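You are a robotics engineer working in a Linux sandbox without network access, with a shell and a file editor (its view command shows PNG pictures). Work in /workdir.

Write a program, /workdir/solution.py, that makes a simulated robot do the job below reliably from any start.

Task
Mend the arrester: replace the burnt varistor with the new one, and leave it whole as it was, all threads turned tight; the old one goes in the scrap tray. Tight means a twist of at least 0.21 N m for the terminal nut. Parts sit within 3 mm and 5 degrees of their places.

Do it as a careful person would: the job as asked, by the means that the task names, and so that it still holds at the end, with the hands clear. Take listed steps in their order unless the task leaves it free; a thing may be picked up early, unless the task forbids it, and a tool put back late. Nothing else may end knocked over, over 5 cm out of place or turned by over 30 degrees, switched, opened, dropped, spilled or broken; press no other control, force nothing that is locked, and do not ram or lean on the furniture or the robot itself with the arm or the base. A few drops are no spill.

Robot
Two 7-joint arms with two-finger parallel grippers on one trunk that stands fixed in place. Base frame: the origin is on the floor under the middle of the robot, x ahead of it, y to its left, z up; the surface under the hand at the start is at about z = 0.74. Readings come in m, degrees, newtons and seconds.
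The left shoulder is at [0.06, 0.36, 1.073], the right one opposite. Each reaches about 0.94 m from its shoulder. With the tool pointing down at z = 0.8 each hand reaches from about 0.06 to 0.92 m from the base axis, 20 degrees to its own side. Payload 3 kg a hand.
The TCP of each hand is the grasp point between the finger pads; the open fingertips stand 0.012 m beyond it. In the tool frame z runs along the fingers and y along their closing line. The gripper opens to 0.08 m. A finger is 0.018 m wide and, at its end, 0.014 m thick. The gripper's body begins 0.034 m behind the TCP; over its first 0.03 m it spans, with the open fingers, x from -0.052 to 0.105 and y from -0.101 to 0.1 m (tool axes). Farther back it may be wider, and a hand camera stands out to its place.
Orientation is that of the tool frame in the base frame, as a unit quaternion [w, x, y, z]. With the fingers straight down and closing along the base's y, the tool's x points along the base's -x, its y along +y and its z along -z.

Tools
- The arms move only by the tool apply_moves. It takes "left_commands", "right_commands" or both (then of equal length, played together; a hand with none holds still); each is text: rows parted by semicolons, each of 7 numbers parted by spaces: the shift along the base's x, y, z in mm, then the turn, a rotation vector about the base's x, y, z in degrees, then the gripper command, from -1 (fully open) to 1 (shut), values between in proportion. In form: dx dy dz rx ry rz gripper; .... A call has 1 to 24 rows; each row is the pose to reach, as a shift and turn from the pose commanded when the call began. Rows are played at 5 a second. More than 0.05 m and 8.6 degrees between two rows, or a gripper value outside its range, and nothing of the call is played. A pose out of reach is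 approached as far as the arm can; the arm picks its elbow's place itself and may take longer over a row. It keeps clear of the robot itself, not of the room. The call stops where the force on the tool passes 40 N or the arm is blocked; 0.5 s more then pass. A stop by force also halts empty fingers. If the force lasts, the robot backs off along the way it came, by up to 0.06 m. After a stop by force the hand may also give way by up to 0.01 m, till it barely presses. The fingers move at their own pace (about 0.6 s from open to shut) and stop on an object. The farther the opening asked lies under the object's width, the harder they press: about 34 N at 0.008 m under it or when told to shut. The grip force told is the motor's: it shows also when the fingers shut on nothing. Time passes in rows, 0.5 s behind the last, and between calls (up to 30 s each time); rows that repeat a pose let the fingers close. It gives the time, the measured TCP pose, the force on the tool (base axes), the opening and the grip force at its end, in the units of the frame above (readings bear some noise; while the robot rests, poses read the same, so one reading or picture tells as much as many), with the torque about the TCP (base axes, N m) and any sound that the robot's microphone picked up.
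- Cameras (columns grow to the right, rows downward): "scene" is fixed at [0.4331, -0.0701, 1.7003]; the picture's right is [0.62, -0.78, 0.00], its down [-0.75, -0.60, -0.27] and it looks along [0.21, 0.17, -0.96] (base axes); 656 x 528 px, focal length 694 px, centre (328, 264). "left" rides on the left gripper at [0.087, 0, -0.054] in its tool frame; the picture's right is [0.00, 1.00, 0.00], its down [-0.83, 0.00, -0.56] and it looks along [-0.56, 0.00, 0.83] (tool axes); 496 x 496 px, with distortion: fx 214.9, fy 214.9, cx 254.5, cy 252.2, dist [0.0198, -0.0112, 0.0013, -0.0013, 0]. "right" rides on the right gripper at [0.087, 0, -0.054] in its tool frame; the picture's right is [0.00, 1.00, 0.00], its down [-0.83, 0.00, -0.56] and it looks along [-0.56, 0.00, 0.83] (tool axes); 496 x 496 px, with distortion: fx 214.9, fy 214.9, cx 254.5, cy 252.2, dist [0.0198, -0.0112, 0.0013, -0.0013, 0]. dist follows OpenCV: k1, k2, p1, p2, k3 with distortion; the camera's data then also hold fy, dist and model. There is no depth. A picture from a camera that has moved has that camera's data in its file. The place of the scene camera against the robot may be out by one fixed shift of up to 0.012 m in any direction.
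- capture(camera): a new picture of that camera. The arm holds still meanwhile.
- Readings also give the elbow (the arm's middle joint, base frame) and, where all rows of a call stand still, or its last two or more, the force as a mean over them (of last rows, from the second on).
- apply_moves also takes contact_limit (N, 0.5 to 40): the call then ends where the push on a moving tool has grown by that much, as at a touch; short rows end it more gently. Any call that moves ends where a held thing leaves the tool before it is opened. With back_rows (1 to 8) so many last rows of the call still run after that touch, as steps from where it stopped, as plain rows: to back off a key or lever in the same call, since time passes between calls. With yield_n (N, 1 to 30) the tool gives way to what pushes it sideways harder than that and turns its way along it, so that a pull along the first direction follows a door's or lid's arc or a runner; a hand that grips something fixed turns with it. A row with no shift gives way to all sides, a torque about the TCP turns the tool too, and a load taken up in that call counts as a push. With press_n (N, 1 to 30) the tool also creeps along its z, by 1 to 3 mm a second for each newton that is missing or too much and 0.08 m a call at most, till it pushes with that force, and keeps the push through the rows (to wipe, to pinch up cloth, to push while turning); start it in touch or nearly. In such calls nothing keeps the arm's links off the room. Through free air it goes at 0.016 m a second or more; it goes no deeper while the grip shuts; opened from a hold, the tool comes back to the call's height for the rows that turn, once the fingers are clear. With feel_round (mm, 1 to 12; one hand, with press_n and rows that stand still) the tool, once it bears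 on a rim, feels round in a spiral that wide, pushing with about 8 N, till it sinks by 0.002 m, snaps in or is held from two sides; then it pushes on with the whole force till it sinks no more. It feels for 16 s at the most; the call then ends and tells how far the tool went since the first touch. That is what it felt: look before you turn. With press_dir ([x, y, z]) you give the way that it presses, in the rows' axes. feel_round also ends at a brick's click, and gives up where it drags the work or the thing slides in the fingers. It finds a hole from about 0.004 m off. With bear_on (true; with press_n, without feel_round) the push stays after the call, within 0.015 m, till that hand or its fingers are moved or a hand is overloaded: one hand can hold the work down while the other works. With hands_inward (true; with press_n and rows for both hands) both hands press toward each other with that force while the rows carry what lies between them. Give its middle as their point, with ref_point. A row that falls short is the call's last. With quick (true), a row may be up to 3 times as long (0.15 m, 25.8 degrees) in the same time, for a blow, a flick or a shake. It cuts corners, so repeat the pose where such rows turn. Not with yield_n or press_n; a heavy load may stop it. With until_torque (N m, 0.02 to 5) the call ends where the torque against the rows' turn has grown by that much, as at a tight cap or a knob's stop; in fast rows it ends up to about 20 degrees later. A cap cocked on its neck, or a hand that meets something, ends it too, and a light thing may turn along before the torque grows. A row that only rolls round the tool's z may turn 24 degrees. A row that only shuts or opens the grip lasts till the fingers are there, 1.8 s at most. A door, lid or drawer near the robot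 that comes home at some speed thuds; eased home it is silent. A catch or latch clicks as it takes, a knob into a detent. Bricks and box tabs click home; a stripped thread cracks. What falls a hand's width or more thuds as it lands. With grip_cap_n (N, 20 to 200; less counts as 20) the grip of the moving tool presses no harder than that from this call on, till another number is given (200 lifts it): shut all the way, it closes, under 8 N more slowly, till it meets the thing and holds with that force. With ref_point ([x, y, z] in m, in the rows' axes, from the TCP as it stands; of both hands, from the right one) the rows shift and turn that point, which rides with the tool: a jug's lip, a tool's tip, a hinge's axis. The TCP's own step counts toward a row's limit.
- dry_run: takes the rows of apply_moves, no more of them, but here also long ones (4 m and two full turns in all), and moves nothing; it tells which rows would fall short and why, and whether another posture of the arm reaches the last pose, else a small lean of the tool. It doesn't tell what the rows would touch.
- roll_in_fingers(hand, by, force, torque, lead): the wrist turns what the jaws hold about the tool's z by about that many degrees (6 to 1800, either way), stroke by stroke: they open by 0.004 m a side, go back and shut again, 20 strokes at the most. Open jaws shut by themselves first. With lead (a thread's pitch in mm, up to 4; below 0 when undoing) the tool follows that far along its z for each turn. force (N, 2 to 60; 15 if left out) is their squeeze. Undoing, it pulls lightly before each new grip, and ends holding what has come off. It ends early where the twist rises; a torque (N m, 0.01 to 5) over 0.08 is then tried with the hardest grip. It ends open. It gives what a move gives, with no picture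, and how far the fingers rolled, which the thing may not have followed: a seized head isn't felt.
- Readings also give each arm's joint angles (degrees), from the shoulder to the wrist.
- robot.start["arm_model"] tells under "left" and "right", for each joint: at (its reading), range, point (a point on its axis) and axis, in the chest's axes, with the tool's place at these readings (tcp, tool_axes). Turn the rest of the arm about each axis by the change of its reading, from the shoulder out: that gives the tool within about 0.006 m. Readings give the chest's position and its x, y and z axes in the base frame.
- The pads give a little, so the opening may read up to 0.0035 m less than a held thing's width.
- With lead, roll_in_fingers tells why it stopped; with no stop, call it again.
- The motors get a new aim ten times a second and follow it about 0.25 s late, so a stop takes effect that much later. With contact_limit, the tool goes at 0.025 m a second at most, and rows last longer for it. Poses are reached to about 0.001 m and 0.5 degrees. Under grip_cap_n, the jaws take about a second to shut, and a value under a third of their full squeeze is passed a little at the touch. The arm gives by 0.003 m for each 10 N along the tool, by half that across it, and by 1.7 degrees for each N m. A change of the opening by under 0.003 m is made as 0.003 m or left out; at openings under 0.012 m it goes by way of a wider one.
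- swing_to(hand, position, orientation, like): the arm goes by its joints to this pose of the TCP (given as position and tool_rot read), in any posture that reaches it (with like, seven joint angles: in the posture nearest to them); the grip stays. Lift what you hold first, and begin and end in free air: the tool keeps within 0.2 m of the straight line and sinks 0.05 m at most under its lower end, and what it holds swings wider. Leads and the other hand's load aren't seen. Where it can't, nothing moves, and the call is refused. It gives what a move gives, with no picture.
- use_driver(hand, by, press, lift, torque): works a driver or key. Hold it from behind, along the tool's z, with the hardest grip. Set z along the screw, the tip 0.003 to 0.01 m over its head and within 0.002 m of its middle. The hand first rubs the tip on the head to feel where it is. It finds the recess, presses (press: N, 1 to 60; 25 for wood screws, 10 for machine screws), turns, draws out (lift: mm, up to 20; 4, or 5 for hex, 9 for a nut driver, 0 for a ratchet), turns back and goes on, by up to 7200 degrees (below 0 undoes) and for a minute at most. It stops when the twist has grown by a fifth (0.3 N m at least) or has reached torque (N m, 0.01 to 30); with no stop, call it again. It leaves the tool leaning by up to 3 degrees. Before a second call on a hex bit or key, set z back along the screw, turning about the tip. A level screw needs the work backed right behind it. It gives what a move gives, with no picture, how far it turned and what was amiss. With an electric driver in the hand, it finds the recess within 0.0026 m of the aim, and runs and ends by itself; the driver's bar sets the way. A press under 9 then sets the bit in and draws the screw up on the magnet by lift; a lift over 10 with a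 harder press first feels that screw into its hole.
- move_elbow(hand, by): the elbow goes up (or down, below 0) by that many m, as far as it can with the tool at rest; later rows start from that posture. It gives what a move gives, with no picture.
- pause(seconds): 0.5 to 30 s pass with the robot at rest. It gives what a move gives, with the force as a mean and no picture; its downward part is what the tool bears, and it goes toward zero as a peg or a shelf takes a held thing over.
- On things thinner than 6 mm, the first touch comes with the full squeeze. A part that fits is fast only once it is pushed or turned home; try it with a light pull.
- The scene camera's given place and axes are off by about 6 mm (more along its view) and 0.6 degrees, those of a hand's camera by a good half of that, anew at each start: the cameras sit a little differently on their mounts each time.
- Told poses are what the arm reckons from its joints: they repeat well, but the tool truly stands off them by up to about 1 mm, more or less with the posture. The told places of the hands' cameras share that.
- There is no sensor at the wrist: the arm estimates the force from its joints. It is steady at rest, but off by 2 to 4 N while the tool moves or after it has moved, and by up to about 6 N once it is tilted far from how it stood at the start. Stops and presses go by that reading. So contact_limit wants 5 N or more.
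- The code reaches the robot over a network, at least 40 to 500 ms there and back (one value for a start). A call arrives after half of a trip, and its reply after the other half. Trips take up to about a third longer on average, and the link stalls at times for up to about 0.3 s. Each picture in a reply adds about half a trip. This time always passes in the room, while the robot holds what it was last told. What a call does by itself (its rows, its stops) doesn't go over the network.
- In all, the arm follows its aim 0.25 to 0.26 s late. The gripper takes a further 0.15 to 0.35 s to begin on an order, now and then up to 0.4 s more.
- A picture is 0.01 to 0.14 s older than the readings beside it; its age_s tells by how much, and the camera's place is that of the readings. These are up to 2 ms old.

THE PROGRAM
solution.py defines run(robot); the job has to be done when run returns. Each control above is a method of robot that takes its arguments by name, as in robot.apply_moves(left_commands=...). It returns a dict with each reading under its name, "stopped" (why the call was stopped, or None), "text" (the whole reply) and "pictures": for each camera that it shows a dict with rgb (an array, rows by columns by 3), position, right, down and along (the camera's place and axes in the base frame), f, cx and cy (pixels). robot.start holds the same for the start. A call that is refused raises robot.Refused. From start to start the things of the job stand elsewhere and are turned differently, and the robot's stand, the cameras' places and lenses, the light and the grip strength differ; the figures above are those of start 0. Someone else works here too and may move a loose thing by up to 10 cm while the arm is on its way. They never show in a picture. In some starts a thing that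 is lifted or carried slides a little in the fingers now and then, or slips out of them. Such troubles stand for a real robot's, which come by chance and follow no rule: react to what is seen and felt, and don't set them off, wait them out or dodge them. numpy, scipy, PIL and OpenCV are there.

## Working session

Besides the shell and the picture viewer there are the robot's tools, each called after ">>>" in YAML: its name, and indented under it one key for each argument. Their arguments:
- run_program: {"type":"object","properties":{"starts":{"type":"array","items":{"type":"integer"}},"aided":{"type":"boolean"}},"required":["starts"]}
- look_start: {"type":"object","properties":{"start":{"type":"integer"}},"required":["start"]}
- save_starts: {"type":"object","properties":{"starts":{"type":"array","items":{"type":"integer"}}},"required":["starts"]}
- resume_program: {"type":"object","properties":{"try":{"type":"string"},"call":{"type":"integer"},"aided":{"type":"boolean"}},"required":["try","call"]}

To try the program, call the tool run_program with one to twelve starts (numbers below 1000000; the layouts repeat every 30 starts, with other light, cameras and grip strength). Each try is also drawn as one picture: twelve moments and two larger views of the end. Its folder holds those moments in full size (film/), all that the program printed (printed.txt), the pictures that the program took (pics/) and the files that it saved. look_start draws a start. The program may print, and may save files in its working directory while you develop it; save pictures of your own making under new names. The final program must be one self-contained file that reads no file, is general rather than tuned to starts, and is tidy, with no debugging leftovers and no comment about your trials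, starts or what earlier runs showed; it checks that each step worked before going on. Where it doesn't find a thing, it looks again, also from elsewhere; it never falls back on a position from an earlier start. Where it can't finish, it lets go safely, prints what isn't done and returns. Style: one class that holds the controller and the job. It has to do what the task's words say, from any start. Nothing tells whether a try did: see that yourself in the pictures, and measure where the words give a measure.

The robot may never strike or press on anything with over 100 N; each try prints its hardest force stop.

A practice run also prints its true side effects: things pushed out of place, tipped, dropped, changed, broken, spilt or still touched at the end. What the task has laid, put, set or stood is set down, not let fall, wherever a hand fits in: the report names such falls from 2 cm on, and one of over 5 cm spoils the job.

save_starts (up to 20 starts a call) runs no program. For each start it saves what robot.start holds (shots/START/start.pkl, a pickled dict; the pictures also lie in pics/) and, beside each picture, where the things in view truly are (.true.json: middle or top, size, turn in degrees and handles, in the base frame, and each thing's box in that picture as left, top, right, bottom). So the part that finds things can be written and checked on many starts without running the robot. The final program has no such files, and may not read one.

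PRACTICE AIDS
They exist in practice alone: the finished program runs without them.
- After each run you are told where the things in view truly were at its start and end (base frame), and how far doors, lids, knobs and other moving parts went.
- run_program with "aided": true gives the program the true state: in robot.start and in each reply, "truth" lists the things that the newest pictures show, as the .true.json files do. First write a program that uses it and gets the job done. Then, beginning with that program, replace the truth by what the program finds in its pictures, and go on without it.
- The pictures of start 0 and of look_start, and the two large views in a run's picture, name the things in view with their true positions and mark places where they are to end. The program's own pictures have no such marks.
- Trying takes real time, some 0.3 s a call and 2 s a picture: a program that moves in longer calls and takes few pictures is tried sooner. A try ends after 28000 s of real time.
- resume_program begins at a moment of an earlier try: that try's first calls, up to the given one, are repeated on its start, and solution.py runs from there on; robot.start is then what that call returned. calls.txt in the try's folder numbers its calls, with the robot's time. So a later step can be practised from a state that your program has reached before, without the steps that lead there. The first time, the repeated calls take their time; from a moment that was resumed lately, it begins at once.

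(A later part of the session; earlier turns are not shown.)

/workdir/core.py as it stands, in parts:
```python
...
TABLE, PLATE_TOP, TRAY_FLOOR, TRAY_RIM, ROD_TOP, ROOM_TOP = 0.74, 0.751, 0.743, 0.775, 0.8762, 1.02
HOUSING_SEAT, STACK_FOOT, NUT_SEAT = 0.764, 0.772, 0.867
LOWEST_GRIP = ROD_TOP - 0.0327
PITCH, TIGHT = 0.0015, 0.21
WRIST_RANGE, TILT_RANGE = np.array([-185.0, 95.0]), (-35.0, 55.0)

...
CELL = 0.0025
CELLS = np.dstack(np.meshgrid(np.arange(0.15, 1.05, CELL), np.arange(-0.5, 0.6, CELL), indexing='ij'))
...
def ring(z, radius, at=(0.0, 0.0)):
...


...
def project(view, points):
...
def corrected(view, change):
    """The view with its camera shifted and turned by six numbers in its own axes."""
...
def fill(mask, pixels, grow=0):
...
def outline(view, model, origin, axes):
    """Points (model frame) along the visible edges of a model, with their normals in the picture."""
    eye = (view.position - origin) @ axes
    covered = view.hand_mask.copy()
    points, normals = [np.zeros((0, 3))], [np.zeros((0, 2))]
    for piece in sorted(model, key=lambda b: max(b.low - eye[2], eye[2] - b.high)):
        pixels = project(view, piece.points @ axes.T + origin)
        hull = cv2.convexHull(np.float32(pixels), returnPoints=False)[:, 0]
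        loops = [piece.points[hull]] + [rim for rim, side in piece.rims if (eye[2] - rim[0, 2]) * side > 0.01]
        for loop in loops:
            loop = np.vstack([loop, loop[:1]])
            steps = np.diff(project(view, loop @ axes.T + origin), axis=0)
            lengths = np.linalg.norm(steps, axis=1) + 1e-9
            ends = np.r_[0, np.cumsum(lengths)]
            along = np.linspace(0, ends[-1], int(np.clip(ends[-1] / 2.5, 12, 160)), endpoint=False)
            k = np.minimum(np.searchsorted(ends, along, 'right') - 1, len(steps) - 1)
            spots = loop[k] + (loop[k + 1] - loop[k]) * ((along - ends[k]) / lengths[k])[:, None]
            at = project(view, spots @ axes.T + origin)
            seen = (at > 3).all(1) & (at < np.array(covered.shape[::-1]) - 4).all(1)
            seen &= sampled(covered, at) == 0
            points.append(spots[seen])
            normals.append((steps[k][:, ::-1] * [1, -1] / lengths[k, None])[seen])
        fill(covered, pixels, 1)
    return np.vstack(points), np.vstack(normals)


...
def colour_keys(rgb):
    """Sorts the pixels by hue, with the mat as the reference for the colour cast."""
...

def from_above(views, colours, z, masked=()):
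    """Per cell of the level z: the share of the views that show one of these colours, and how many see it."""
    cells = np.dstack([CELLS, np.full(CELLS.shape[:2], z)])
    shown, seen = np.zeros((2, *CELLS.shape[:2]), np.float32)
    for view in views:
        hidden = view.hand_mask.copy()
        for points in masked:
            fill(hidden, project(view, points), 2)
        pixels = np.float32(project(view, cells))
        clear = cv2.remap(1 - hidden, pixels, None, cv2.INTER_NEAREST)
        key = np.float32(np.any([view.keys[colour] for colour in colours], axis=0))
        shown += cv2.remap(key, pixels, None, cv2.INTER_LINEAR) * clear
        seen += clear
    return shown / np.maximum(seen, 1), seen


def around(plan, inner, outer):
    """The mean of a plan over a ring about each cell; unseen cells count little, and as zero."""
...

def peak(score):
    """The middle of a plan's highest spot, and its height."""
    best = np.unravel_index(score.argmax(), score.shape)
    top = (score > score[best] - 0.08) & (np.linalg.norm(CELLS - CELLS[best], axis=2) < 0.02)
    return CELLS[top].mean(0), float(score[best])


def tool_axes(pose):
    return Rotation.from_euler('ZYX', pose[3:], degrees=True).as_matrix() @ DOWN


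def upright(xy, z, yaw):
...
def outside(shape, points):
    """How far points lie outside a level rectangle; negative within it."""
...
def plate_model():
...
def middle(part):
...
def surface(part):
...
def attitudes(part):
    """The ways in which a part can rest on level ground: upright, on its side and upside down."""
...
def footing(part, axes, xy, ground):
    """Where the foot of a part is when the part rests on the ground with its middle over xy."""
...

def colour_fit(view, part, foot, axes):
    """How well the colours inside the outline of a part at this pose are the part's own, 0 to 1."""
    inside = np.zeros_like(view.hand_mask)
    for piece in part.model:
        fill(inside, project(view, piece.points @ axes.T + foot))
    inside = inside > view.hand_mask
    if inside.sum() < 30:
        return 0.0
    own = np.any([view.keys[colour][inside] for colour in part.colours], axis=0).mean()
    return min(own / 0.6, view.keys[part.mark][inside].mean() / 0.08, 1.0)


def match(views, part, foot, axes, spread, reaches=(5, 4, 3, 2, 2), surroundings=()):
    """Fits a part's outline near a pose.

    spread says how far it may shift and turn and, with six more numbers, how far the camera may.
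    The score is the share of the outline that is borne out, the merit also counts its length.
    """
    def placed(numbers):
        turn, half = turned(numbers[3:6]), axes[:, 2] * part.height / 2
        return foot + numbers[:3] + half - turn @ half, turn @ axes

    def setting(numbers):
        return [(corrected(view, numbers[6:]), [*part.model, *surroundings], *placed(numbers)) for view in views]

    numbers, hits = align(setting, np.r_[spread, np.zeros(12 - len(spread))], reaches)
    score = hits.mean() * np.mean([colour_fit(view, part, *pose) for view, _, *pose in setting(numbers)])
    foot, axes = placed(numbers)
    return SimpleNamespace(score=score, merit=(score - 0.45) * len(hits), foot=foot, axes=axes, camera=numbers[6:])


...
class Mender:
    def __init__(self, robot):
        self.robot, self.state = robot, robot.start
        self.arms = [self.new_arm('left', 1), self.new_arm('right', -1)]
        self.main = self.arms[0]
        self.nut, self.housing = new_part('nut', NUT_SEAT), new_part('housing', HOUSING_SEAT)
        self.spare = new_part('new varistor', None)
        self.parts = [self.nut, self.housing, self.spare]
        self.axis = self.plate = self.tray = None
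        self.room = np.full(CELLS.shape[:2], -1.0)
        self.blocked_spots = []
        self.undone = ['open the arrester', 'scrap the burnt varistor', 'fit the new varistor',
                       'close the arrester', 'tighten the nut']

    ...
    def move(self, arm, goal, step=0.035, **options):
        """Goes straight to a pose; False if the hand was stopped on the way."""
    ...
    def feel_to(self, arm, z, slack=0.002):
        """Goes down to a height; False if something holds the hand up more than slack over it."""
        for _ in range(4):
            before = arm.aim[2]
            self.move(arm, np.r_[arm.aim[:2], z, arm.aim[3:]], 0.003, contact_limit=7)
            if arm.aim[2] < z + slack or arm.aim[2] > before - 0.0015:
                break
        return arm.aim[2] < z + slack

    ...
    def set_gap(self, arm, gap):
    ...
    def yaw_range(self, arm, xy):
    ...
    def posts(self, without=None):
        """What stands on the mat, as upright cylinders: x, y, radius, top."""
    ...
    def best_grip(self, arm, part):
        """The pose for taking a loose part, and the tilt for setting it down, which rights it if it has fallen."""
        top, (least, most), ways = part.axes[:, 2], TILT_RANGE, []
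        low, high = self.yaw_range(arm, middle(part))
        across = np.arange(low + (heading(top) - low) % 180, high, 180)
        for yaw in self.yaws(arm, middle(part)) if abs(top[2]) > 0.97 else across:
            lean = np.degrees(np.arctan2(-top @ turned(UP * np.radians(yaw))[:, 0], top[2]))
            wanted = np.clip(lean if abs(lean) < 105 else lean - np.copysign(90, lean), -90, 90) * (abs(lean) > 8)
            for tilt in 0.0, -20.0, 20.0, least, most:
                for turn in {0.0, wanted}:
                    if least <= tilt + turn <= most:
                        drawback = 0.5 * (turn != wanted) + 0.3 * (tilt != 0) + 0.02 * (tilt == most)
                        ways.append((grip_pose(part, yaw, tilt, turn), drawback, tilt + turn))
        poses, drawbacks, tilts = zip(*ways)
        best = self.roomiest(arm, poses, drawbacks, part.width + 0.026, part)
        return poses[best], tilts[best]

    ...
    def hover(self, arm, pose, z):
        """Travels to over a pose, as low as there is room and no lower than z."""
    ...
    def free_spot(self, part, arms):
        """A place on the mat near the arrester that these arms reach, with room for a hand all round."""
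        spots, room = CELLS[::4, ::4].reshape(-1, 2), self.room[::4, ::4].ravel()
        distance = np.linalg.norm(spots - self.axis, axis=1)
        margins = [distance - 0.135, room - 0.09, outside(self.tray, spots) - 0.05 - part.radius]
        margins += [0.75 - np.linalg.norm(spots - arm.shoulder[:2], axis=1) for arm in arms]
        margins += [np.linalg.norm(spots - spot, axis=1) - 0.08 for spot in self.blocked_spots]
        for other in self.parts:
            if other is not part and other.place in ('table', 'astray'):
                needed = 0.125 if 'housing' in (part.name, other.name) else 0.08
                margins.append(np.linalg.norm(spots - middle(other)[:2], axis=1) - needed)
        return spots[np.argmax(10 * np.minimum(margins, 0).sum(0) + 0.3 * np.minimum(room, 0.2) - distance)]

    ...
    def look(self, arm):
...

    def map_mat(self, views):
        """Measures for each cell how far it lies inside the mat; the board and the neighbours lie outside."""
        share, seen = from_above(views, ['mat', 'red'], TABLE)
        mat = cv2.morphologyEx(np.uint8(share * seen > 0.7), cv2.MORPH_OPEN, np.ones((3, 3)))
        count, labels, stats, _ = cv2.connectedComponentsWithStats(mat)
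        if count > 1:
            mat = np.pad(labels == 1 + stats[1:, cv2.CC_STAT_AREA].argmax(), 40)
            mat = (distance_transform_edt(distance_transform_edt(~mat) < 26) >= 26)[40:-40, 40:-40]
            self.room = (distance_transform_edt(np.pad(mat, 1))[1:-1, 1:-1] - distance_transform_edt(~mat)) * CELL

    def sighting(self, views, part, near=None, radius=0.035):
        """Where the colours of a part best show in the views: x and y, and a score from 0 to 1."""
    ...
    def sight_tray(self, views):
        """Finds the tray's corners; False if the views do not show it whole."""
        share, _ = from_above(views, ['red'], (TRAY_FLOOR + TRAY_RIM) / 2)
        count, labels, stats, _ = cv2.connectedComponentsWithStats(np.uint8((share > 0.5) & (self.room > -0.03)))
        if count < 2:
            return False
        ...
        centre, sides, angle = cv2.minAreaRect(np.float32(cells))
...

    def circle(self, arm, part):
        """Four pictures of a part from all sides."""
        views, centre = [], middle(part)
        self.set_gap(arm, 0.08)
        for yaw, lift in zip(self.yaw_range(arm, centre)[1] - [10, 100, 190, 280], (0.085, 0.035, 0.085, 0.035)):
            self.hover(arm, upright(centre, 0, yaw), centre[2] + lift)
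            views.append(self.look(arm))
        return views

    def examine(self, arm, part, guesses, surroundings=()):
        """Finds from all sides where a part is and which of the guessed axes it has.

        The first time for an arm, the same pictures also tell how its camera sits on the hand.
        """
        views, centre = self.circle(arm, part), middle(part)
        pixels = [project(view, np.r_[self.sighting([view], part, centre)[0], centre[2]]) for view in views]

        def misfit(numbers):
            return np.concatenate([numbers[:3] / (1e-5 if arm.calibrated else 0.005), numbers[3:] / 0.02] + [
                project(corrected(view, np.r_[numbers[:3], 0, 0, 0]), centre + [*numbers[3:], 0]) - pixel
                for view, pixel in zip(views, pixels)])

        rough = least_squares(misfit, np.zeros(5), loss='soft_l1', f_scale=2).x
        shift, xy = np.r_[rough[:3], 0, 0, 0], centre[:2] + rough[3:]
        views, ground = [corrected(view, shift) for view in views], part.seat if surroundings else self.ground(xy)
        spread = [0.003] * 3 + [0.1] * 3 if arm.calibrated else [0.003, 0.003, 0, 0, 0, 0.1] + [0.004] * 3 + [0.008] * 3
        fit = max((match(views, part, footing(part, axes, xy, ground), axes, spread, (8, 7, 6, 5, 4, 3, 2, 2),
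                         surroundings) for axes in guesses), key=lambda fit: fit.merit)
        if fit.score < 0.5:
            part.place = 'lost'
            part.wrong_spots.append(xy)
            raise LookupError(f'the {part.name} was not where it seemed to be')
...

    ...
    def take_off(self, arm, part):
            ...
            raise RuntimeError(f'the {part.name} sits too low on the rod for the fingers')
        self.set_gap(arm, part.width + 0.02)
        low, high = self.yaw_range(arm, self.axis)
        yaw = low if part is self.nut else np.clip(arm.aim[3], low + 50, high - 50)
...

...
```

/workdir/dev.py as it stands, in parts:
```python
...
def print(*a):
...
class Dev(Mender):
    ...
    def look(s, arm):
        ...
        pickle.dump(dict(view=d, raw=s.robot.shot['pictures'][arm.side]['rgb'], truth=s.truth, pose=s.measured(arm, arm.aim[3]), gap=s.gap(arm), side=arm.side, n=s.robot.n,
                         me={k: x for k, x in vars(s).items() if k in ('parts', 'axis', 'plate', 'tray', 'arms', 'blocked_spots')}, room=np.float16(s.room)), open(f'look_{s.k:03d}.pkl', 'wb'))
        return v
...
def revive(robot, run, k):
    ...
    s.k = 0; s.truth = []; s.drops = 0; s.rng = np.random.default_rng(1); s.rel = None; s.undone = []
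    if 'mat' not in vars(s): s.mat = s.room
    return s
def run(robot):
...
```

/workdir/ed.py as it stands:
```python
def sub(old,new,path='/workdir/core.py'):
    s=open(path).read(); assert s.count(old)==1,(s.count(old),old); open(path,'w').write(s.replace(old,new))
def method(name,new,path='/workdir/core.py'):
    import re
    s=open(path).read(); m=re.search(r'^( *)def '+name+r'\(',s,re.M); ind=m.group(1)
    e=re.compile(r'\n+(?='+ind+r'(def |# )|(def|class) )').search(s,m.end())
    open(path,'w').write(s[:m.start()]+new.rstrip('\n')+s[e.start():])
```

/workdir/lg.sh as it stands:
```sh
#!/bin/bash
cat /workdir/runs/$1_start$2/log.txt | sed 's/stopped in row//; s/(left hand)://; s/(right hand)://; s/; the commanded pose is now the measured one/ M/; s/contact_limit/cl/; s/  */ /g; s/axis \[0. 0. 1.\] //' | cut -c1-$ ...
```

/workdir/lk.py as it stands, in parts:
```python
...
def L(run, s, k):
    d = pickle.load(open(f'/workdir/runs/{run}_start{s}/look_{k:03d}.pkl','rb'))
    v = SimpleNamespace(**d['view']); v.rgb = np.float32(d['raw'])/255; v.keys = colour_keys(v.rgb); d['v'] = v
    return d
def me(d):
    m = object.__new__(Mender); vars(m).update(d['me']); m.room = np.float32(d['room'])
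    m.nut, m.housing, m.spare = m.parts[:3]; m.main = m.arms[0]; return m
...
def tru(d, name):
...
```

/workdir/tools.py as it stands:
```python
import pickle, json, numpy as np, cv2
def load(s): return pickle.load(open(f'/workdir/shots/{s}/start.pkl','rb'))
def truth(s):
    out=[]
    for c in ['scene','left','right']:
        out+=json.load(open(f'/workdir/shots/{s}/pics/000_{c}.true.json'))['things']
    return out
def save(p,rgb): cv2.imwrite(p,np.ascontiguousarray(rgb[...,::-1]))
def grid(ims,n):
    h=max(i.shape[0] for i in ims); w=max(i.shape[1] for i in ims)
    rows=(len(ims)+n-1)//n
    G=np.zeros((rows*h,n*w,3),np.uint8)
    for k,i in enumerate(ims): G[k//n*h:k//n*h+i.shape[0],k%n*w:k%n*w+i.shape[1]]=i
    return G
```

View /workdir/start0/pics/000_scene.png

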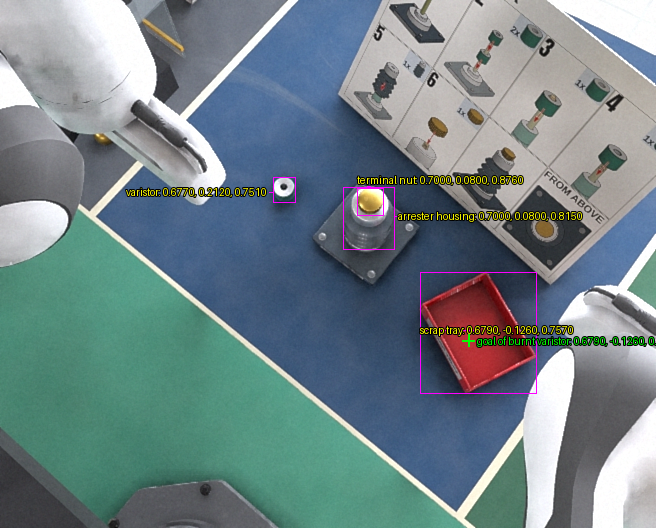

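```bash
cd /workdir && for d in runs/014* runs/015* runs/016* runs/020*; do n=$(grep -c -i -E "slipped|SLID" $d/log.txt); if [ $n -gt 0 ]; then echo "== $d"; grep -i -E "slipped|SLID|DROP" $d/log.txt | cut -c1-150 | head -8; fi; done; ls runs/016_start8 | grep -v look_ | head; cat runs/016_start8/printed.txt | head
```

```text
== runs/014_start0
Trying again: the varistor slipped out of the fingers.
== runs/015_start1
Trying again: the nut slipped out of the fingers.
== runs/015_start14
Trying again: the nut slipped out of the fingers.
Trying again: the nut slipped out of the fingers.
Trying again: the nut slipped out of the fingers.
== runs/015_start24
Trying again: the varistor slipped out of the fingers.
== runs/016_start1
[110 182s]   SLID burnt varistor [  0.3   0.6 134.7   0. ] -> [-40.8 -80.7 165.9   0. ] at [590. 150. 917.] gap 0.0292
[111 185s]   SLID burnt varistor [-40.8 -80.7 165.9   0. ] -> [-39.7 -80.4  31.2   0. ] at [590. 150. 782.] gap 0.0292
[112 186s]   SLID burnt varistor [-39.7 -80.4  31.2   0. ] -> [-40.1 -80.8  16.1   0. ] at [590. 150. 767.] gap 0.0292
== runs/016_start10
[112 182s]   SLID burnt varistor [ -0.    0.2 134.6   0. ] -> [  95.3 -203.8  131.7    0. ] at [625. -82. 915.] gap 0.0291
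[113 183s]   SLID burnt varistor [  95.3 -203.8  131.7    0. ] -> [  93.8 -204.   107.2    0. ] at [625. -81. 890.] gap 0.0291
[115 184s]   SLID burnt varistor [  93.8 -204.   107.2    0. ] -> [-0.3 -0.3 16.8  0. ] at [616. -89. 785.] gap 0.0291
== runs/016_start11
[69 134s]   SLID nut [ 0.7 -0.2  5.   0. ] -> [-1.1 -0.6  9.1  0. ] at [540. 110. 768.] gap 0.0309
[111 202s]   SLID burnt varistor [  8.8 122.3 166.3   0. ] -> [116.6 274.5 164.6   0. ] at [ 602. -152.  915.] gap 0.0291
[112 203s]   SLID burnt varistor [116.6 274.5 164.6   0. ] -> [115.9 274.7 139.8   0. ] at [ 602. -152.  890.] gap 0.0291
[114 205s]   SLID burnt varistor [115.9 274.7 139.8   0. ] -> [-0.6 -0.8 16.4  0. ] at [ 604. -158.  784.] gap 0.0291
== runs/016_start12
[110 195s]   SLID burnt varistor [ 78.1  90.1 166.9   0. ] -> [ 190.1 -141.4  165.4    0. ] at [ 656. -138.  915.] gap 0.0293
[111 196s]   SLID burnt varistor [ 190.1 -141.4  165.4    0. ] -> [ 190.5 -140.7  140.4    0. ] at [ 656. -138.  890.] gap 0.0293
[113 198s]   SLID burnt varistor [ 190.5 -140.7  140.4    0. ] -> [ 0.2  0.5 16.4  0. ] at [ 652. -141.  799.] gap 0.0293
== runs/016_start13
[110 203s]   SLID burnt varistor [ -0.6   0.3 112.3   0. ] -> [-103.2   93.9  111.8    0. ] at [560.  30. 917.] gap 0.0289
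[111 205s]   SLID burnt varistor [-103.2   93.9  111.8    0. ] -> [32.  79.4 29.9  0. ] at [560.  30. 781.] gap 0.0289
[112 207s]   SLID burnt varistor [32.  79.4 29.9  0. ] -> [32.3 79.2 16.1  0. ] at [560.  30. 767.] gap 0.0289
Trying again: the burnt varistor slipped out of the fingers.
Trying again: the new varistor slipped out of the fingers.
[270 485s]   SLID nut [0.8 0.2 4.6 0. ] -> [ 1.5 -0.4  7.5  0. ] at [700.  30. 904.] gap 0.0312
== runs/016_start14
[110 180s]   SLID burnt varistor [109.9 -39.5 166.9   0. ] -> [-82.  151.8 163.1   0. ] at [509. -39. 914.] gap 0.029
[111 181s]   SLID burnt varistor [-82.  151.8 163.1   0. ] -> [-82.1 151.1 138.7   0. ] at [509. -39. 890.] gap 0.029
[113 183s]   SLID burnt varistor [-82.1 151.1 138.7   0. ] -> [-0.3  0.5 16.6  0. ] at [515. -45. 785.] gap 0.029
== runs/016_start2
[68 118s]   SLID nut [-1.8  0.1  4.   0. ] -> [0.8 1.  4.4 0. ] at [590.  50. 903.] gap 0.0313
[110 178s]   SLID burnt varistor [  1.3   0.2 111.6   0. ] -> [ 128.6 -141.   111.2    0. ] at [ 545. -230.  915.] gap 0.0288
[111 180s]   SLID burnt varistor [ 128.6 -141.   111.2    0. ] -> [ 128.  -141.4   85.4    0. ] at [ 544. -229.  890.] gap 0.0288
[113 181s]   SLID burnt varistor [ 128.  -141.4   85.4    0. ] -> [ 1.1 -1.5 16.2  0. ] at [ 542. -225.  784.] gap 0.0288
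[188 290s]   SLID nut [1.5 0.1 4.5 0. ] -> [-0.7 -0.2  4.   0. ] at [650. -72. 904.] gap 0.031
[221 359s]   SLID nut [-1.1  0.7  4.8  0. ] -> [1.9 1.1 5.4 0. ] at [649. -72. 882.] gap 0.031
[225 365s]   SLID nut [1.9 1.1 5.4 0. ] -> [ 1.  -1.4  5.1  0. ] at [649. -71. 882.] gap 0.031
[239 384s]   SLID nut [1.8 1.3 5.7 0. ] -> [ 1.9 -0.7  6.1  0. ] at [649. -72. 882.] gap 0.031
== runs/016_start3
[110 212s]   SLID burnt varistor [-123.5  -14.6  167.1    0. ] -> [-117.4 -169.   163.4    0. ] at [700. -37. 915.] gap 0.0291
[111 213s]   SLID burnt varistor [-117.4 -169.   163.4    0. ] -> [-116.9 -168.2  140.3    0. ] at [700. -37. 891.] gap 0.0291
[113 216s]   SLID burnt varistor [-116.9 -168.2  140.3    0. ] -> [-0.1  0.6 15.7  0. ] at [694. -37. 785.] gap 0.0291
== runs/016_start4
[110 187s]   SLID burnt varistor [ -0.3   0.6 134.8   0. ] -> [ 103.9 -167.6  132.2    0. ] at [ 560. -213.  916.] gap 0.0289
[111 188s]   SLID burnt varistor [ 103.9 -167.6  132.2    0. ] -> [ 103.2 -168.2  106.3    0. ] at [ 560. -213.  890.] gap 0.0289
[113 190s]   SLID burnt varistor [ 103.2 -168.2  106.3    0. ] -> [ 0.1 -0.3 16.4  0. ] at [ 560. -228.  784.] gap 0.0289
== runs/016_start5
[110 176s]   SLID burnt varistor [ 42.1 105.8 166.6   0. ] -> [-99.1 317.9 163.8   0. ] at [654. -85. 915.] gap 0.0289
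[111 177s]   SLID burnt varistor [-99.1 317.9 163.8   0. ] -> [-98.9 317.5 139.4   0. ] at [654. -85. 890.] gap 0.0289
[113 178s]   SLID burnt varistor [-98.9 317.5 139.4   0. ] -> [-0.6  0.1 15.7  0. ] at [655. -87. 785.] gap 0.0289
[255 392s]   SLID nut [-1.  -0.2  5.5  0. ] -> [1.2 0.2 5.3 0. ] at [700. 129. 881.] gap 0.0312
[286 426s]   SLID nut [-1.1 -0.2  5.9  0. ] -> [1.3 0.3 5.8 0. ] at [700. 129. 882.] gap 0.031
[294 438s]   SLID nut [-1.4 -0.2  5.5  0. ] -> [ 1.1 -0.3  4.9  0. ] at [699. 130. 881.] gap 0.0314
[315 462s]   SLID nut [-2.2 -0.   5.1  0. ] -> [0.4 0.4 5.  0. ] at [700. 129. 881.] gap 0.0314
== runs/016_start8
Trying again: the nut slipped out of the fingers.
[111 178s]   SLID burnt varistor [ 95.9 -95.3 167.1   0. ] -> [143.9  24.9 163.5   0. ] at [677. -57. 915.] gap 0.0284
[112 179s]   SLID burnt varistor [143.9  24.9 163.5   0. ] -> [144.   24.7 137.7   0. ] at [677. -57. 890.] gap 0.0284
[114 181s]   SLID burnt varistor [144.   24.7 137.7   0. ] -> [ 0.2 -1.  17.   0. ] at [678. -63. 785.] gap 0.0284
[198 299s]   SLID nut [  0.3   0.    4.4 180. ] -> [ -1.8  -0.    3.8 180. ] at [610. 261. 753.] gap 0.0311
Trying again: the nut slipped out of the fingers.
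== runs/016_start9
[110 192s]   SLID burnt varistor [ -0.3   0.  112.3   0. ] -> [-75.1 -50.  165.9   0. ] at [589. 150. 917.] gap 0.0288
[111 194s]   SLID burnt varistor [-75.1 -50.  165.9   0. ] -> [-73.5 -50.4  30.7   0. ] at [590. 149. 782.] gap 0.0288
[112 196s]   SLID burnt varistor [-73.5 -50.4  30.7   0. ] -> [-74.2 -50.2  16.9   0. ] at [590. 150. 768.] gap 0.0288
== runs/020_start15
[114 192s] DROP burnt varistor [606. -68. 820. -30. -38.   0.]
Trying again: the burnt varistor slipped out of the fingers.
[174 276s] DROP housing [732. 170. 855.  -0. -26.   0.]
Trying again: the housing slipped out of the fingers.
== runs/020_start16
Trying again: the nut slipped out of the fingers.
== runs/020_start17
[70 134s] DROP nut [487. 138. 880.  61. -31.   0.]
Trying again: the nut slipped out of the fingers.
== runs/020_start18
[70 136s] DROP nut [493.  -3. 805.  64. -31.   0.]
Trying again: the nut slipped out of the fingers.
calls.txt
film
film.png
log.txt
pics
printed.txt
solution.py
Trying again: the nut slipped out of the fingers.
Trying again: the thread of the nut did not catch.
Trying again: the thread of the nut did not catch.
Trying again: the nut slipped out of the fingers.
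Giving up: the nut does not get tight. Not done: tighten the nut.
```

```bash
cd /workdir && python - <<'E'
from tools import *
ims=[]
for s in range(0,30,2):
    d=load(s); ims.append(cv2.resize(d['pictures']['scene']['rgb'],None,fx=.42,fy=.42,interpolation=cv2.INTER_AREA))
save('v/a.png',grid(ims,5))
E
```

```text
(no output)
```

View /workdir/v/a.png

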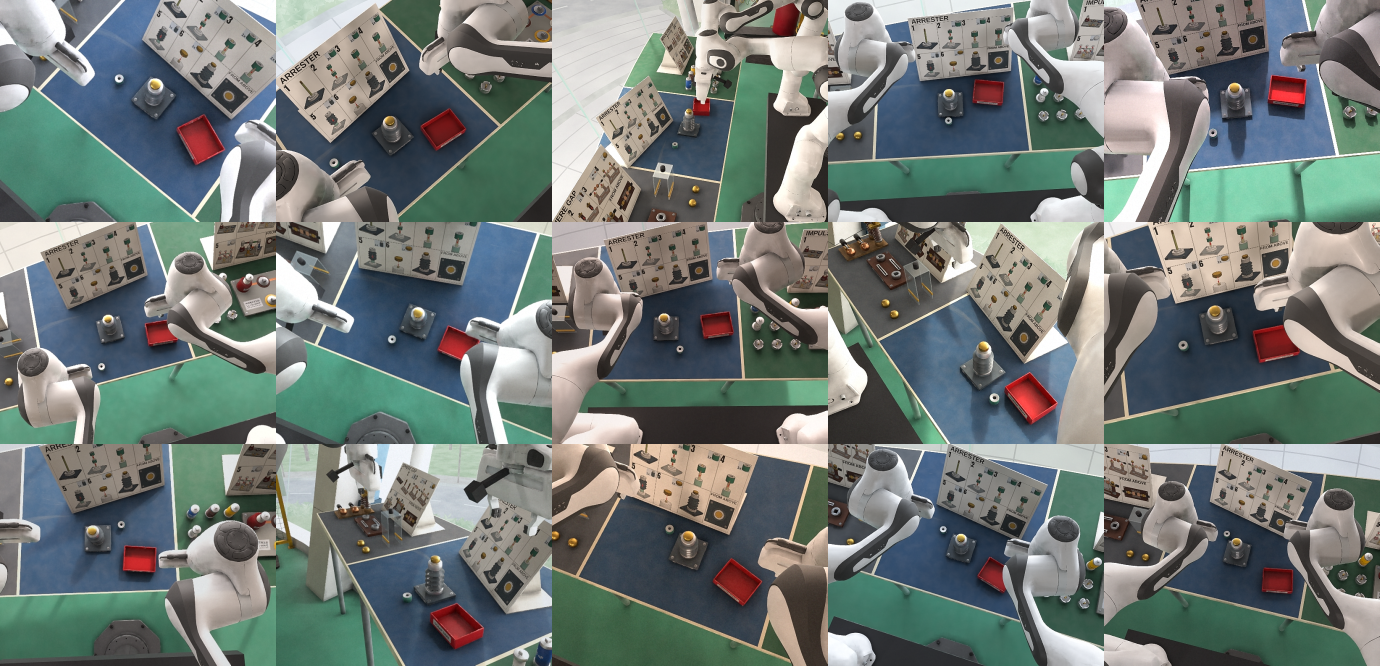

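```bash
cd /workdir && cp core.py core_v2.py && sed -i 's/view\.hand_mask/view.hidden/g' core.py && python - <<'E'
from ed import *
# masks are now part of the view
method('from_above', '''def masked(view, things):
    """The view with these convex things, each given by its points, marked as hiding what lies behind."""
    changed = SimpleNamespace(**vars(view))
    changed.hidden = view.hidden.copy()
    for points in things:
        fill(changed.hidden, project(view, points), 2)
    return changed


def from_above(views, colours, z):
    """Per cell of the level z: the share of the views that show one of these colours, and how many see it."""
    cells = np.dstack([CELLS, np.full(CELLS.shape[:2], z)])
    shown, seen = np.zeros((2, *CELLS.shape[:2]), np.float32)
    for view in views:
        pixels = np.float32(project(view, cells))
        clear = cv2.remap(1 - view.hidden, pixels, None, cv2.INTER_NEAREST)
        key = np.float32(np.any([view.keys[colour] for colour in colours], axis=0))
        shown += cv2.remap(key, pixels, None, cv2.INTER_LINEAR) * clear
        seen += clear
    return shown / np.maximum(seen, 1), seen
''')
method('colour_fit', '''def colour_fit(views, part, foot, axes):
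    """How well the colours inside the outline of a part at this pose are the part's own, 0 to 1."""
    own, marks = [], []
    for view in views:
        inside = np.zeros_like(view.hidden)
        for piece in part.model:
            fill(inside, project(view, piece.points @ axes.T + foot))
        inside = inside > view.hidden
        own.extend(np.any([view.keys[colour][inside] for colour in part.colours], axis=0))
        marks.extend(view.keys[part.mark][inside])
    return min(np.mean(own) / 0.6, np.mean(marks) / 0.08, 1.0) if len(own) > 30 else 0.0
''')
sub('''    score = hits.mean() * np.mean([colour_fit(view, part, *pose) for view, _, *pose in setting(numbers)])
    foot, axes = placed(numbers)
''','''    score = hits.mean() * colour_fit([corrected(view, numbers[6:]) for view in views], part, *placed(numbers))
    foot, axes = placed(numbers)
''')
sub('''            wanted = np.clip(lean if abs(lean) < 105 else lean - np.copysign(90, lean), -90, 90) * (abs(lean) > 8)
            for tilt in 0.0, -20.0, 20.0, least, most:
                for turn in {0.0, wanted}:
                    if least <= tilt + turn <= most:
                        drawback = 0.5 * (turn != wanted) + 0.3 * (tilt != 0) + 0.02 * (tilt == most)
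''','''            errors = [(lean - goal + 180) % 360 - 180 for goal in ([0] if abs(lean) < 105 else [90, -90])]
            wanted = [np.clip(error, -90, 90) for error in errors if 8 < abs(error) < 105]
            for tilt in 0.0, -20.0, 20.0, least, most:
                for turn in [0.0, *wanted]:
                    if least <= tilt + turn <= most:
                        drawback = 0.5 * (turn == 0) + 0.3 * (tilt != 0) + 0.02 * (tilt == most)
''')
s=open('core.py').read().replace('part.width + 0.026','part.width + OPENING'); open('core.py','w').write(s)
sub("PITCH, TIGHT = 0.0015, 0.21\n","PITCH, TIGHT, OPENING = 0.0015, 0.21, 0.019\n")
sub("self.set_gap(arm, part.width + 0.02)\n","self.set_gap(arm, part.width + OPENING)\n")
sub("""            self.move(arm, np.r_[arm.aim[:2], z, arm.aim[3:]], 0.003, contact_limit=7)""",
"""            self.move(arm, np.r_[arm.aim[:2], z, arm.aim[3:]], 0.002 if before < z + 0.03 else 0.003, contact_limit=7)""")
sub("""        self.room = np.full(CELLS.shape[:2], -1.0)
""","""        self.mat = self.room = np.full(CELLS.shape[:2], -1.0)
""")
sub("spots, room = CELLS[::4, ::4].reshape(-1, 2), self.room[::4, ::4].ravel()","spots, room = CELLS[::4, ::4].reshape(-1, 2), self.room[::4, ::4].ravel()")
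sub("margins = [distance - 0.135, room - 0.09, outside(self.tray, spots) - 0.05 - part.radius]",
    "margins = [distance - 0.135, self.mat[::4, ::4].ravel() - 0.09, outside(self.tray, spots) - 0.05 - part.radius]")
sub("spots, room = CELLS[::4, ::4].reshape(-1, 2), self.room[::4, ::4].ravel()","spots, room = CELLS[::4, ::4].reshape(-1, 2), self.mat[::4, ::4].ravel()")
sub("margins = [distance - 0.135, self.mat[::4, ::4].ravel() - 0.09, outside(self.tray, spots) - 0.05 - part.radius]","margins = [distance - 0.135, room - 0.09, outside(self.tray, spots) - 0.05 - part.radius]")
sub('''def tool_axes(pose):''','''def depth_within(area):
    """For each cell how far it lies within an area; negative outside it."""
    return (distance_transform_edt(area) - distance_transform_edt(~area)) * CELL


def tool_axes(pose):''')
method('map_mat','''    def map_mat(self, views):
        """Maps the mat, and the room for the hands: the board and the neighbours lie outside both."""
        share, seen = from_above(views, ['mat', 'red'], TABLE)
        mat = cv2.morphologyEx(np.uint8(share * seen > 0.7), cv2.MORPH_OPEN, np.ones((3, 3)))
        count, labels, stats, _ = cv2.connectedComponentsWithStats(mat)
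        if count > 1:
            mat = np.pad(labels == 1 + stats[1:, cv2.CC_STAT_AREA].argmax(), 40)
            mat = (depth_within(depth_within(mat) > -0.065) >= 0.065)[40:-40, 40:-40]
            before = (np.cumsum(mat, axis=0) == 0) & (CELLS[..., 0] < CELLS[mat][:, 0].min() + 0.08)
            self.mat, self.room = depth_within(mat), depth_within(mat | before)
''')
sub("(share > 0.5) & (self.room > -0.03)","(share > 0.5) & (self.mat > -0.03)")
E
grep -n "self.room\|self.mat" core.py; ./lg.sh 020 15 | sed -n '/DROP housing/,$p' | head -24
```

```text
368:        self.mat = self.room = np.full(CELLS.shape[:2], -1.0)
509:            z, room = points[:, 2], sampled(self.room, ((points[:, :2] - CELLS[0, 0]) / CELL)[:, ::-1])
549:        best = self.roomiest(arm, poses, drawbacks, part.width + OPENING, part)
559:        return poses[self.roomiest(arm, poses, drawbacks, part.width + 0.014)]
598:        spots, room = CELLS[::4, ::4].reshape(-1, 2), self.mat[::4, ::4].ravel()
654:            self.mat, self.room = depth_within(mat), depth_within(mat | before)
668:        score *= self.room > (0.04 if aloft else 0)
678:        count, labels, stats, _ = cv2.connectedComponentsWithStats(np.uint8((share > 0.5) & (self.mat > -0.03)))
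[174 276s] DROP housing [732. 170. 855. -0. -26. 0.]
Trying again: the housing slipped out of the fingers.
[185 289s] sighting#25 housing [0.76 0.17] 0.67 err [-13.7 2.3 -41. ] tilt 0 yaw -110
[197 302s] examine#29 left housing [761.3 173.3 791.5] [('5/171', 0.27, -233), ('87/3', 0.15, -382)] err [-13.7 2.3 0.5] tilt 0 yaw -110
Trying again: the housing was not where it seemed to be.
[203 317s] sighting#32 housing [0.74 0.17] 0.57 err [-34.7 -0.7 -41. ] tilt 0 yaw -110
[215 331s] examine#36 left housing [740.3 170.3 791.5] [('4/175', 0.19, -335), ('95/161', 0.16, -363)] err [-34.7 -0.7 0.5] tilt 0 yaw -110
Trying again: the housing was not where it seemed to be.
[221 346s] sighting#39 housing [0.74 0.17] 0.56 err [-35.2 -0.5 -41. ] tilt 0 yaw -110
[233 359s] examine#43 left housing [739.8 170.5 791.5] [('8/-154', 0.21, -313), ('95/-142', 0.16, -352)] err [-35.2 -0.5 0.5] tilt 0 yaw -110
Trying again: the housing was not where it seemed to be.
[239 375s] sighting#46 housing [0.79 0.18] 0.52 err [ 17.3 11.1 -41. ] tilt 0 yaw -110
[251 388s] examine#50 left housing [792.3 182.1 791.5] [('7/-8', 0.17, -357), ('175/157', 0.2, -362)] err [17.3 11.1 0.5] tilt 0 yaw -110
Trying again: the housing was not where it seemed to be.
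[257 404s] sighting#53 housing [0.46 0.4 ] 0.52 err [-312.2 228.1 -41. ] tilt 0 yaw -110
[271 420s] examine#57 left housing [462.8 399.1 791.5] [('86/82', 0.09, -355), ('90/-138', 0.07, -359)] err [-312.2 228.1 0.5] tilt 0 yaw -110
Trying again: the housing was not where it seemed to be.
[277 435s] sighting#60 housing [ 0.78 -0.16] 0.51 err [ 4.8 -326.6 -41. ] tilt 0 yaw -110
[294 461s] examine#64 right housing [ 779.8 -155.6 791.5] [('90/174', 0.2, -244), ('90/0', 0.17, -255)] err [ 4.8 -326.6 0.5] tilt 0 yaw -110
Trying again: the housing was not where it seemed to be.
[302 480s] sighting#67 housing [ 0.78 -0.14] 0.51 err [ 2.7 -314.5 -41. ] tilt 0 yaw -110
[319 506s] examine#71 right housing [ 777.7 -143.5 791.5] [('0/0', 0.18, -268), ('90/-164', 0.17, -278)] err [ 2.7 -314.5 0.5] tilt 0 yaw -110
Trying again: the housing was not where it seemed to be.
[327 526s] sighting#74 housing [ 0.78 -0.14] 0.52 err [ 4.3 -307.8 -41. ] tilt 0 yaw -110
```

```bash
cd /workdir && python - <<'E'
from ed import *
method('sighting','''    def without_others(self, view, part):
        """The view with all that stands between the camera and the part marked as hiding it."""
        reach = np.linalg.norm(middle(part)[:2] - view.position[:2]) - 0.012
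        return masked(view, [np.vstack([ring(TABLE, radius, (x, y)), ring(top, radius, (x, y))])
                             for x, y, radius, top in self.posts(part)[1:]
                             if np.hypot(*(view.position[:2] - [x, y])) < reach])

    def sighting(self, views, part, near=None, radius=0.035):
        """Where the colours of a part best show in the views: x and y, and a score from 0 to 1."""
        aloft = part is self.nut and self.axis is None
        z = NUT_SEAT + 0.01 if aloft else TABLE + min(part.radius, part.height / 2)
        known = [surface(other) for other in self.parts if other is not part and other.place not in ('hand', 'lost')]
        if self.axis is not None:
            known.append(np.vstack([ring(TABLE, 0.008, self.axis), ring(ROD_TOP, 0.008, self.axis)]))
            if part.mark == 'grey':
                known.append(plate_model()[0].points @ self.plate.axes.T + [*self.axis, 0])
        views, size = [masked(view, known) for view in views], np.hypot(part.radius, part.height / 2)
        share, seen = from_above(views, part.colours, z)
        own = share ** 2 * (self.mat > -0.01 if part.mark == 'grey' else 1), seen
        score = around(own, 0, 0.9 * part.radius) - around((share ** 2, seen), size + 0.006, size + 0.016)
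        score *= np.minimum(around(from_above(views, [part.mark], z), 0, size) / 0.05, 1)
        score *= self.mat > (0.04 if aloft else 0)
        if near is not None:
            score *= np.linalg.norm(CELLS - near[:2], axis=2) < radius
        for spot in part.wrong_spots:
            score[np.linalg.norm(CELLS - spot, axis=2) < 0.025] *= 0.7
        return peak(score)
''')
sub("m.room = np.float32(d['room'])","m.room = np.float32(d['room']); m.mat = np.float32(d.get('mat', d['room']))",'lk.py')
sub("v.keys = colour_keys(v.rgb);","v.keys = colour_keys(v.rgb); v.hidden = vars(v).get('hidden', vars(v).get('hand_mask'));",'lk.py')
sub("room=np.float16(s.room))","room=np.float16(s.room), mat=np.float16(s.mat))",'dev.py')
sub("    if 'mat' not in vars(s): s.mat = s.room\n","    s.mat = np.float32(d.get('mat', d['room']))\n",'dev.py')
E
cat > t5.py <<'E'
from lk import *
ims=[]
for ks in (23,24,25),(26,27,28,29):
    D=[L('020',15,k) for k in ks]; m=me(D[-1]); V=[d['v'] for d in D]; part=m.housing; part.wrong_spots=[]
    print(m.sighting(V,part), tru(D[-1],'arrester housing')[0]['centre'])
    sh,seen=from_above(V,['grey'],TABLE+.033)
    im=np.dstack([sh**2*255,sh**2*255,np.maximum(sh**2*255,(m.mat>0)*110)]).astype(np.uint8)[::-1,::-1][40:300,40:400]
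    ims.append(cv2.resize(im,None,fx=1.4,fy=1.4))
ims+= [(V[k].rgb*255).astype(np.uint8)[:364] for k in (0,2)]
save('v/a.png',grid(ims,2))
E
python t5.py
```

```text
(array([0.76491228, 0.17322368]), 0.6953532695770264) [0.775, 0.171, 0.791]
(array([0.76915385, 0.17238462]), 0.8319200277328491) [0.775, 0.171, 0.791]
```

View /workdir/v/a.png

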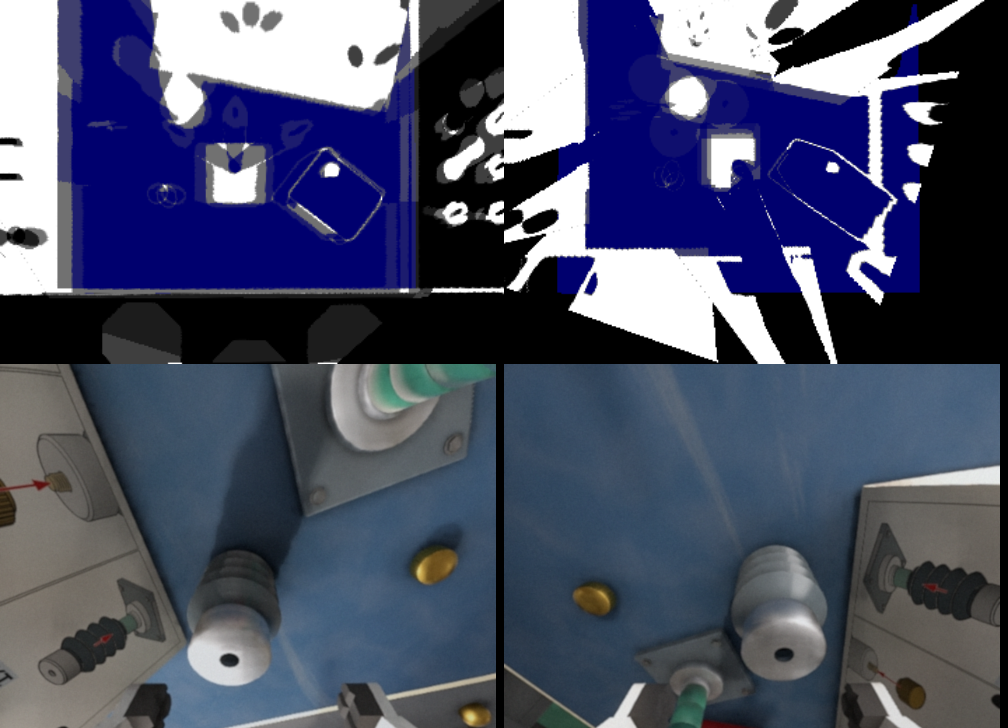

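```bash
cd /workdir && python - <<'E'
from ed import *
sub('''        own = share ** 2 * (self.mat > -0.01 if part.mark == 'grey' else 1), seen
        score = around(own, 0, 0.9 * part.radius) - around((share ** 2, seen), size + 0.006, size + 0.016)
''','''        filled = around((share ** 2, seen), 0, 0.9 * part.radius) * (self.mat > (0.04 if aloft else 0))
        score = filled - around((share ** 2, seen), size + 0.006, size + 0.016)
''')
sub('''        score *= self.mat > (0.04 if aloft else 0)
''','')
sub('''        return peak(score)
''','''        filled *= np.linalg.norm(CELLS - CELLS.reshape(-1, 2)[score.argmax()], axis=2) < 0.8 * size
        return CELLS[filled > filled.max() - 0.08].mean(0), float(score.max())
''')
s=open('core.py').read(); i=s.index('def peak('); j=s.index('def depth_within'); open('core.py','w').write(s[:i]+s[j:])
method('circle','''    def circle(self, arm, part):
        """Four pictures of a part from all sides."""
        views, centre = [], middle(part)
        self.set_gap(arm, 0.08)
        for yaw, lift in zip(self.yaw_range(arm, centre)[1] - [10, 100, 190, 280], (0.076, 0.026, 0.076, 0.026)):
            self.hover(arm, upright(centre, 0, yaw), surface(part)[:, 2].max() + lift)
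            views.append(self.look(arm))
        return views

    def camera_shift(self, views, part):
        """Roughly how far the camera sits off its told place, from where the part shows in each view."""
        centre = middle(part)
        pixels = [project(view, np.r_[self.sighting([view], part, centre)[0], centre[2]]) for view in views]

        def misfit(numbers):
            return np.concatenate([numbers[:3] / 0.005, numbers[3:] / 0.02] + [
                project(corrected(view, np.r_[numbers[:3], 0, 0, 0]), centre + [*numbers[3:], 0]) - pixel
                for view, pixel in zip(views, pixels)])

        return np.r_[least_squares(misfit, np.zeros(5), loss='soft_l1', f_scale=2).x[:3], 0, 0, 0]
''')
method('examine','''    def examine(self, arm, part, guesses, surroundings=()):
        """Finds from all sides where a part is and which of the guessed axes it has.

        The first time for an arm, the same pictures also tell how its camera sits on the hand.
        """
        views, shift, spread = self.circle(arm, part), np.zeros(6), [0.003] * 3 + [0.1] * 3
        if not arm.calibrated:
            shift, spread = self.camera_shift(views, part), [0.003, 0.003, 0, 0, 0, 0.1] + [0.004] * 3 + [0.008] * 3
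        views = [corrected(view, shift) for view in views]
        xy = self.sighting(views, part, middle(part), 0.045)[0]
        ground = part.seat if surroundings else self.ground(xy)
        part.foot = footing(part, part.axes, xy, ground)
        views = views if surroundings else [self.without_others(view, part) for view in views]
        fit = max((match(views, part, footing(part, axes, xy, ground), axes, spread, (8, 7, 6, 5, 4, 3, 2, 2),
                         surroundings) for axes in guesses), key=lambda fit: fit.merit)
        if fit.score < 0.42:
            part.place = 'lost'
            part.wrong_spots.append(xy)
            raise LookupError(f'the {part.name} was not where it seemed to be')
        arm.mount, arm.calibrated = corrected(corrected(arm.mount, shift), fit.camera), True
        part.foot, part.axes = fit.foot, fit.axes
''')
E
cat > t6.py <<'E'
from lk import *
import sys, core
_m=core.match; F=[]
def mm(*a,**k):
    f=_m(*a,**k); F.append(f); return f
core.match=mm
def ex(run,s,k,idx,name):
    D=[L(run,s,j) for j in range(k-3,k+1)]; m=me(D[-1]); V=[d['v'] for d in D]; part=m.parts[idx]; part.wrong_spots=[]
    m.circle=lambda arm,part:V; F.clear()
    arm=[a for a in m.arms if a.side==D[-1]['side']][0]
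    try: m.examine(arm,part,attitudes(part))
    except LookupError as e: print(e)
    T=min(tru(D[-1],name),key=lambda t:np.linalg.norm(t['centre']-middle(part)))
    b=sorted(F,key=lambda f:-f.merit)[:3]
    print(run,s,k,name,'err',((middle(part)-T['centre'])*1000).round(1),'tilt',T['tilt'],[(round(np.degrees(np.arccos(np.clip(f.axes[2,2],-1,1)))),round(f.score,2),round(f.merit)) for f in b])
    return m,part,V
if __name__=='__main__':
    for k in 29,36,43,50: ex('020',15,k,1,'arrester housing')
E
python t6.py; grep -h "examine#" runs/020_start1[678]/log.txt | cut -c1-150 | head -20
```

```text
020 15 29 arrester housing err [ 0.1 -0.1  0.1] tilt 0 [(0, np.float64(0.77), 421), (178, np.float64(0.25), -307), (97, np.float64(0.16), -346)]
020 15 36 arrester housing err [ 0.2 -0.2  0. ] tilt 0 [(0, np.float64(0.77), 419), (179, np.float64(0.25), -295), (88, np.float64(0.15), -384)]
020 15 43 arrester housing err [ 0.2 -0.2  0. ] tilt 0 [(0, np.float64(0.76), 407), (179, np.float64(0.25), -306), (91, np.float64(0.16), -373)]
020 15 50 arrester housing err [-0.  -0.4  0.2] tilt 0 [(0, np.float64(0.77), 421), (89, np.float64(0.14), -369), (90, np.float64(0.14), -375)]
[18 20s] examine#7 left nut [450.1 129.9 876. ] [('0/0', 0.75, 522)] err [ 0.1 -0.1  0. ] tilt 0 yaw -90
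[87 136s] examine#14 left nut [541.1  78.7 748.9] [('179/121', 0.65, 140), ('1/108', 0.76, 63)] no truth
[117 174s] examine#23 left nut [541.2  78.8 748.7] [('178/-18', 0.64, 132), ('4/152', 0.7, 50)] no truth
[146 212s] examine#32 left nut [541.   78.6 748.8] [('180/-8', 0.63, 129), ('3/160', 0.72, 54)] no truth
[181 259s] examine#38 left nut [440.5 270.  749. ] [('178/137', 0.6, 109), ('4/-74', 0.67, 45)] err [0.5 0.  0. ] tilt 180 yaw -154
[217 306s] examine#44 left nut [428.9 268.3 756. ] [('89/-149', 0.77, 112), ('87/30', 0.64, 65)] err [-0.1  0.3 -0. ] tilt 90 yaw -59
[251 350s] examine#50 left nut [444.7 270.8 756.1] [('90/-137', 0.76, 110), ('87/40', 0.61, 53)] err [-0.3 -0.2  0.1] tilt 90 yaw -48
[283 388s] examine#56 left nut [445.3 271.8 755.8] [('90/-129', 0.77, 108), ('87/52', 0.59, 47)] err [ 0.3 -0.2 -0.2] tilt 90 yaw -39
[314 425s] examine#62 left nut [446.9 271.  756.1] [('89/-129', 0.73, 95), ('86/51', 0.57, 41)] err [-0.1 -0.   0.1] tilt 90 yaw -39
[346 463s] examine#68 left nut [440.  277.1 755.7] [('90/-128', 0.75, 102), ('86/53', 0.62, 56)] err [-0.   0.1 -0.3] tilt 90 yaw -39
[377 500s] examine#74 left nut [431.8 282.9 755.5] [('90/-130', 0.74, 99), ('87/56', 0.56, 37)] err [-0.2 -0.1 -0.5] tilt 90 yaw -39
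[405 538s] examine#83 left nut [432.1 282.4 756.1] [('90/-129', 0.69, 106), ('87/51', 0.54, 39)] err [ 0.1 -0.6  0.1] tilt 90 yaw -39
[436 575s] examine#89 left nut [442.4 273.7 755.8] [('89/-130', 0.69, 83), ('87/49', 0.56, 37)] err [ 0.4 -0.3 -0.2] tilt 90 yaw -39
[18 23s] examine#7 left nut [550.  30. 876.] [('0/0', 0.86, 698)] err [0. 0. 0.] tilt 0 yaw -90
[93 168s] examine#14 left nut [594.2 329.1 749.4] [('178/68', 0.73, 166), ('24/85', 0.55, 17)] err [-0.8  0.1  0.4] tilt 180 yaw -48
[129 229s] examine#20 left nut [480.  149.8 748.7] [('179/-143', 0.6, 117), ('1/167', 0.77, 76)] err [ 0.   0.8 -0.3] tilt 180 yaw 72
[158 273s] examine#26 left nut [480.4 150.2 748.9] [('178/-92', 0.66, 163), ('1/-146', 0.8, 84)] err [ 0.4  1.2 -0.1] tilt 180 yaw 73
[185 315s] examine#32 left nut [480.7 150.1 749. ] [('178/-74', 0.62, 129), ('1/-167', 0.74, 70)] err [-0.3  0.1  0. ] tilt 180 yaw 73
[214 358s] examine#38 left nut [479.1 150.8 749.1] [('179/-103', 0.62, 135), ('1/97', 0.77, 79)] no truth
[242 400s] examine#44 left nut [478.6 150.8 749. ] [('178/-85', 0.64, 145), ('1/129', 0.82, 88)] no truth
```

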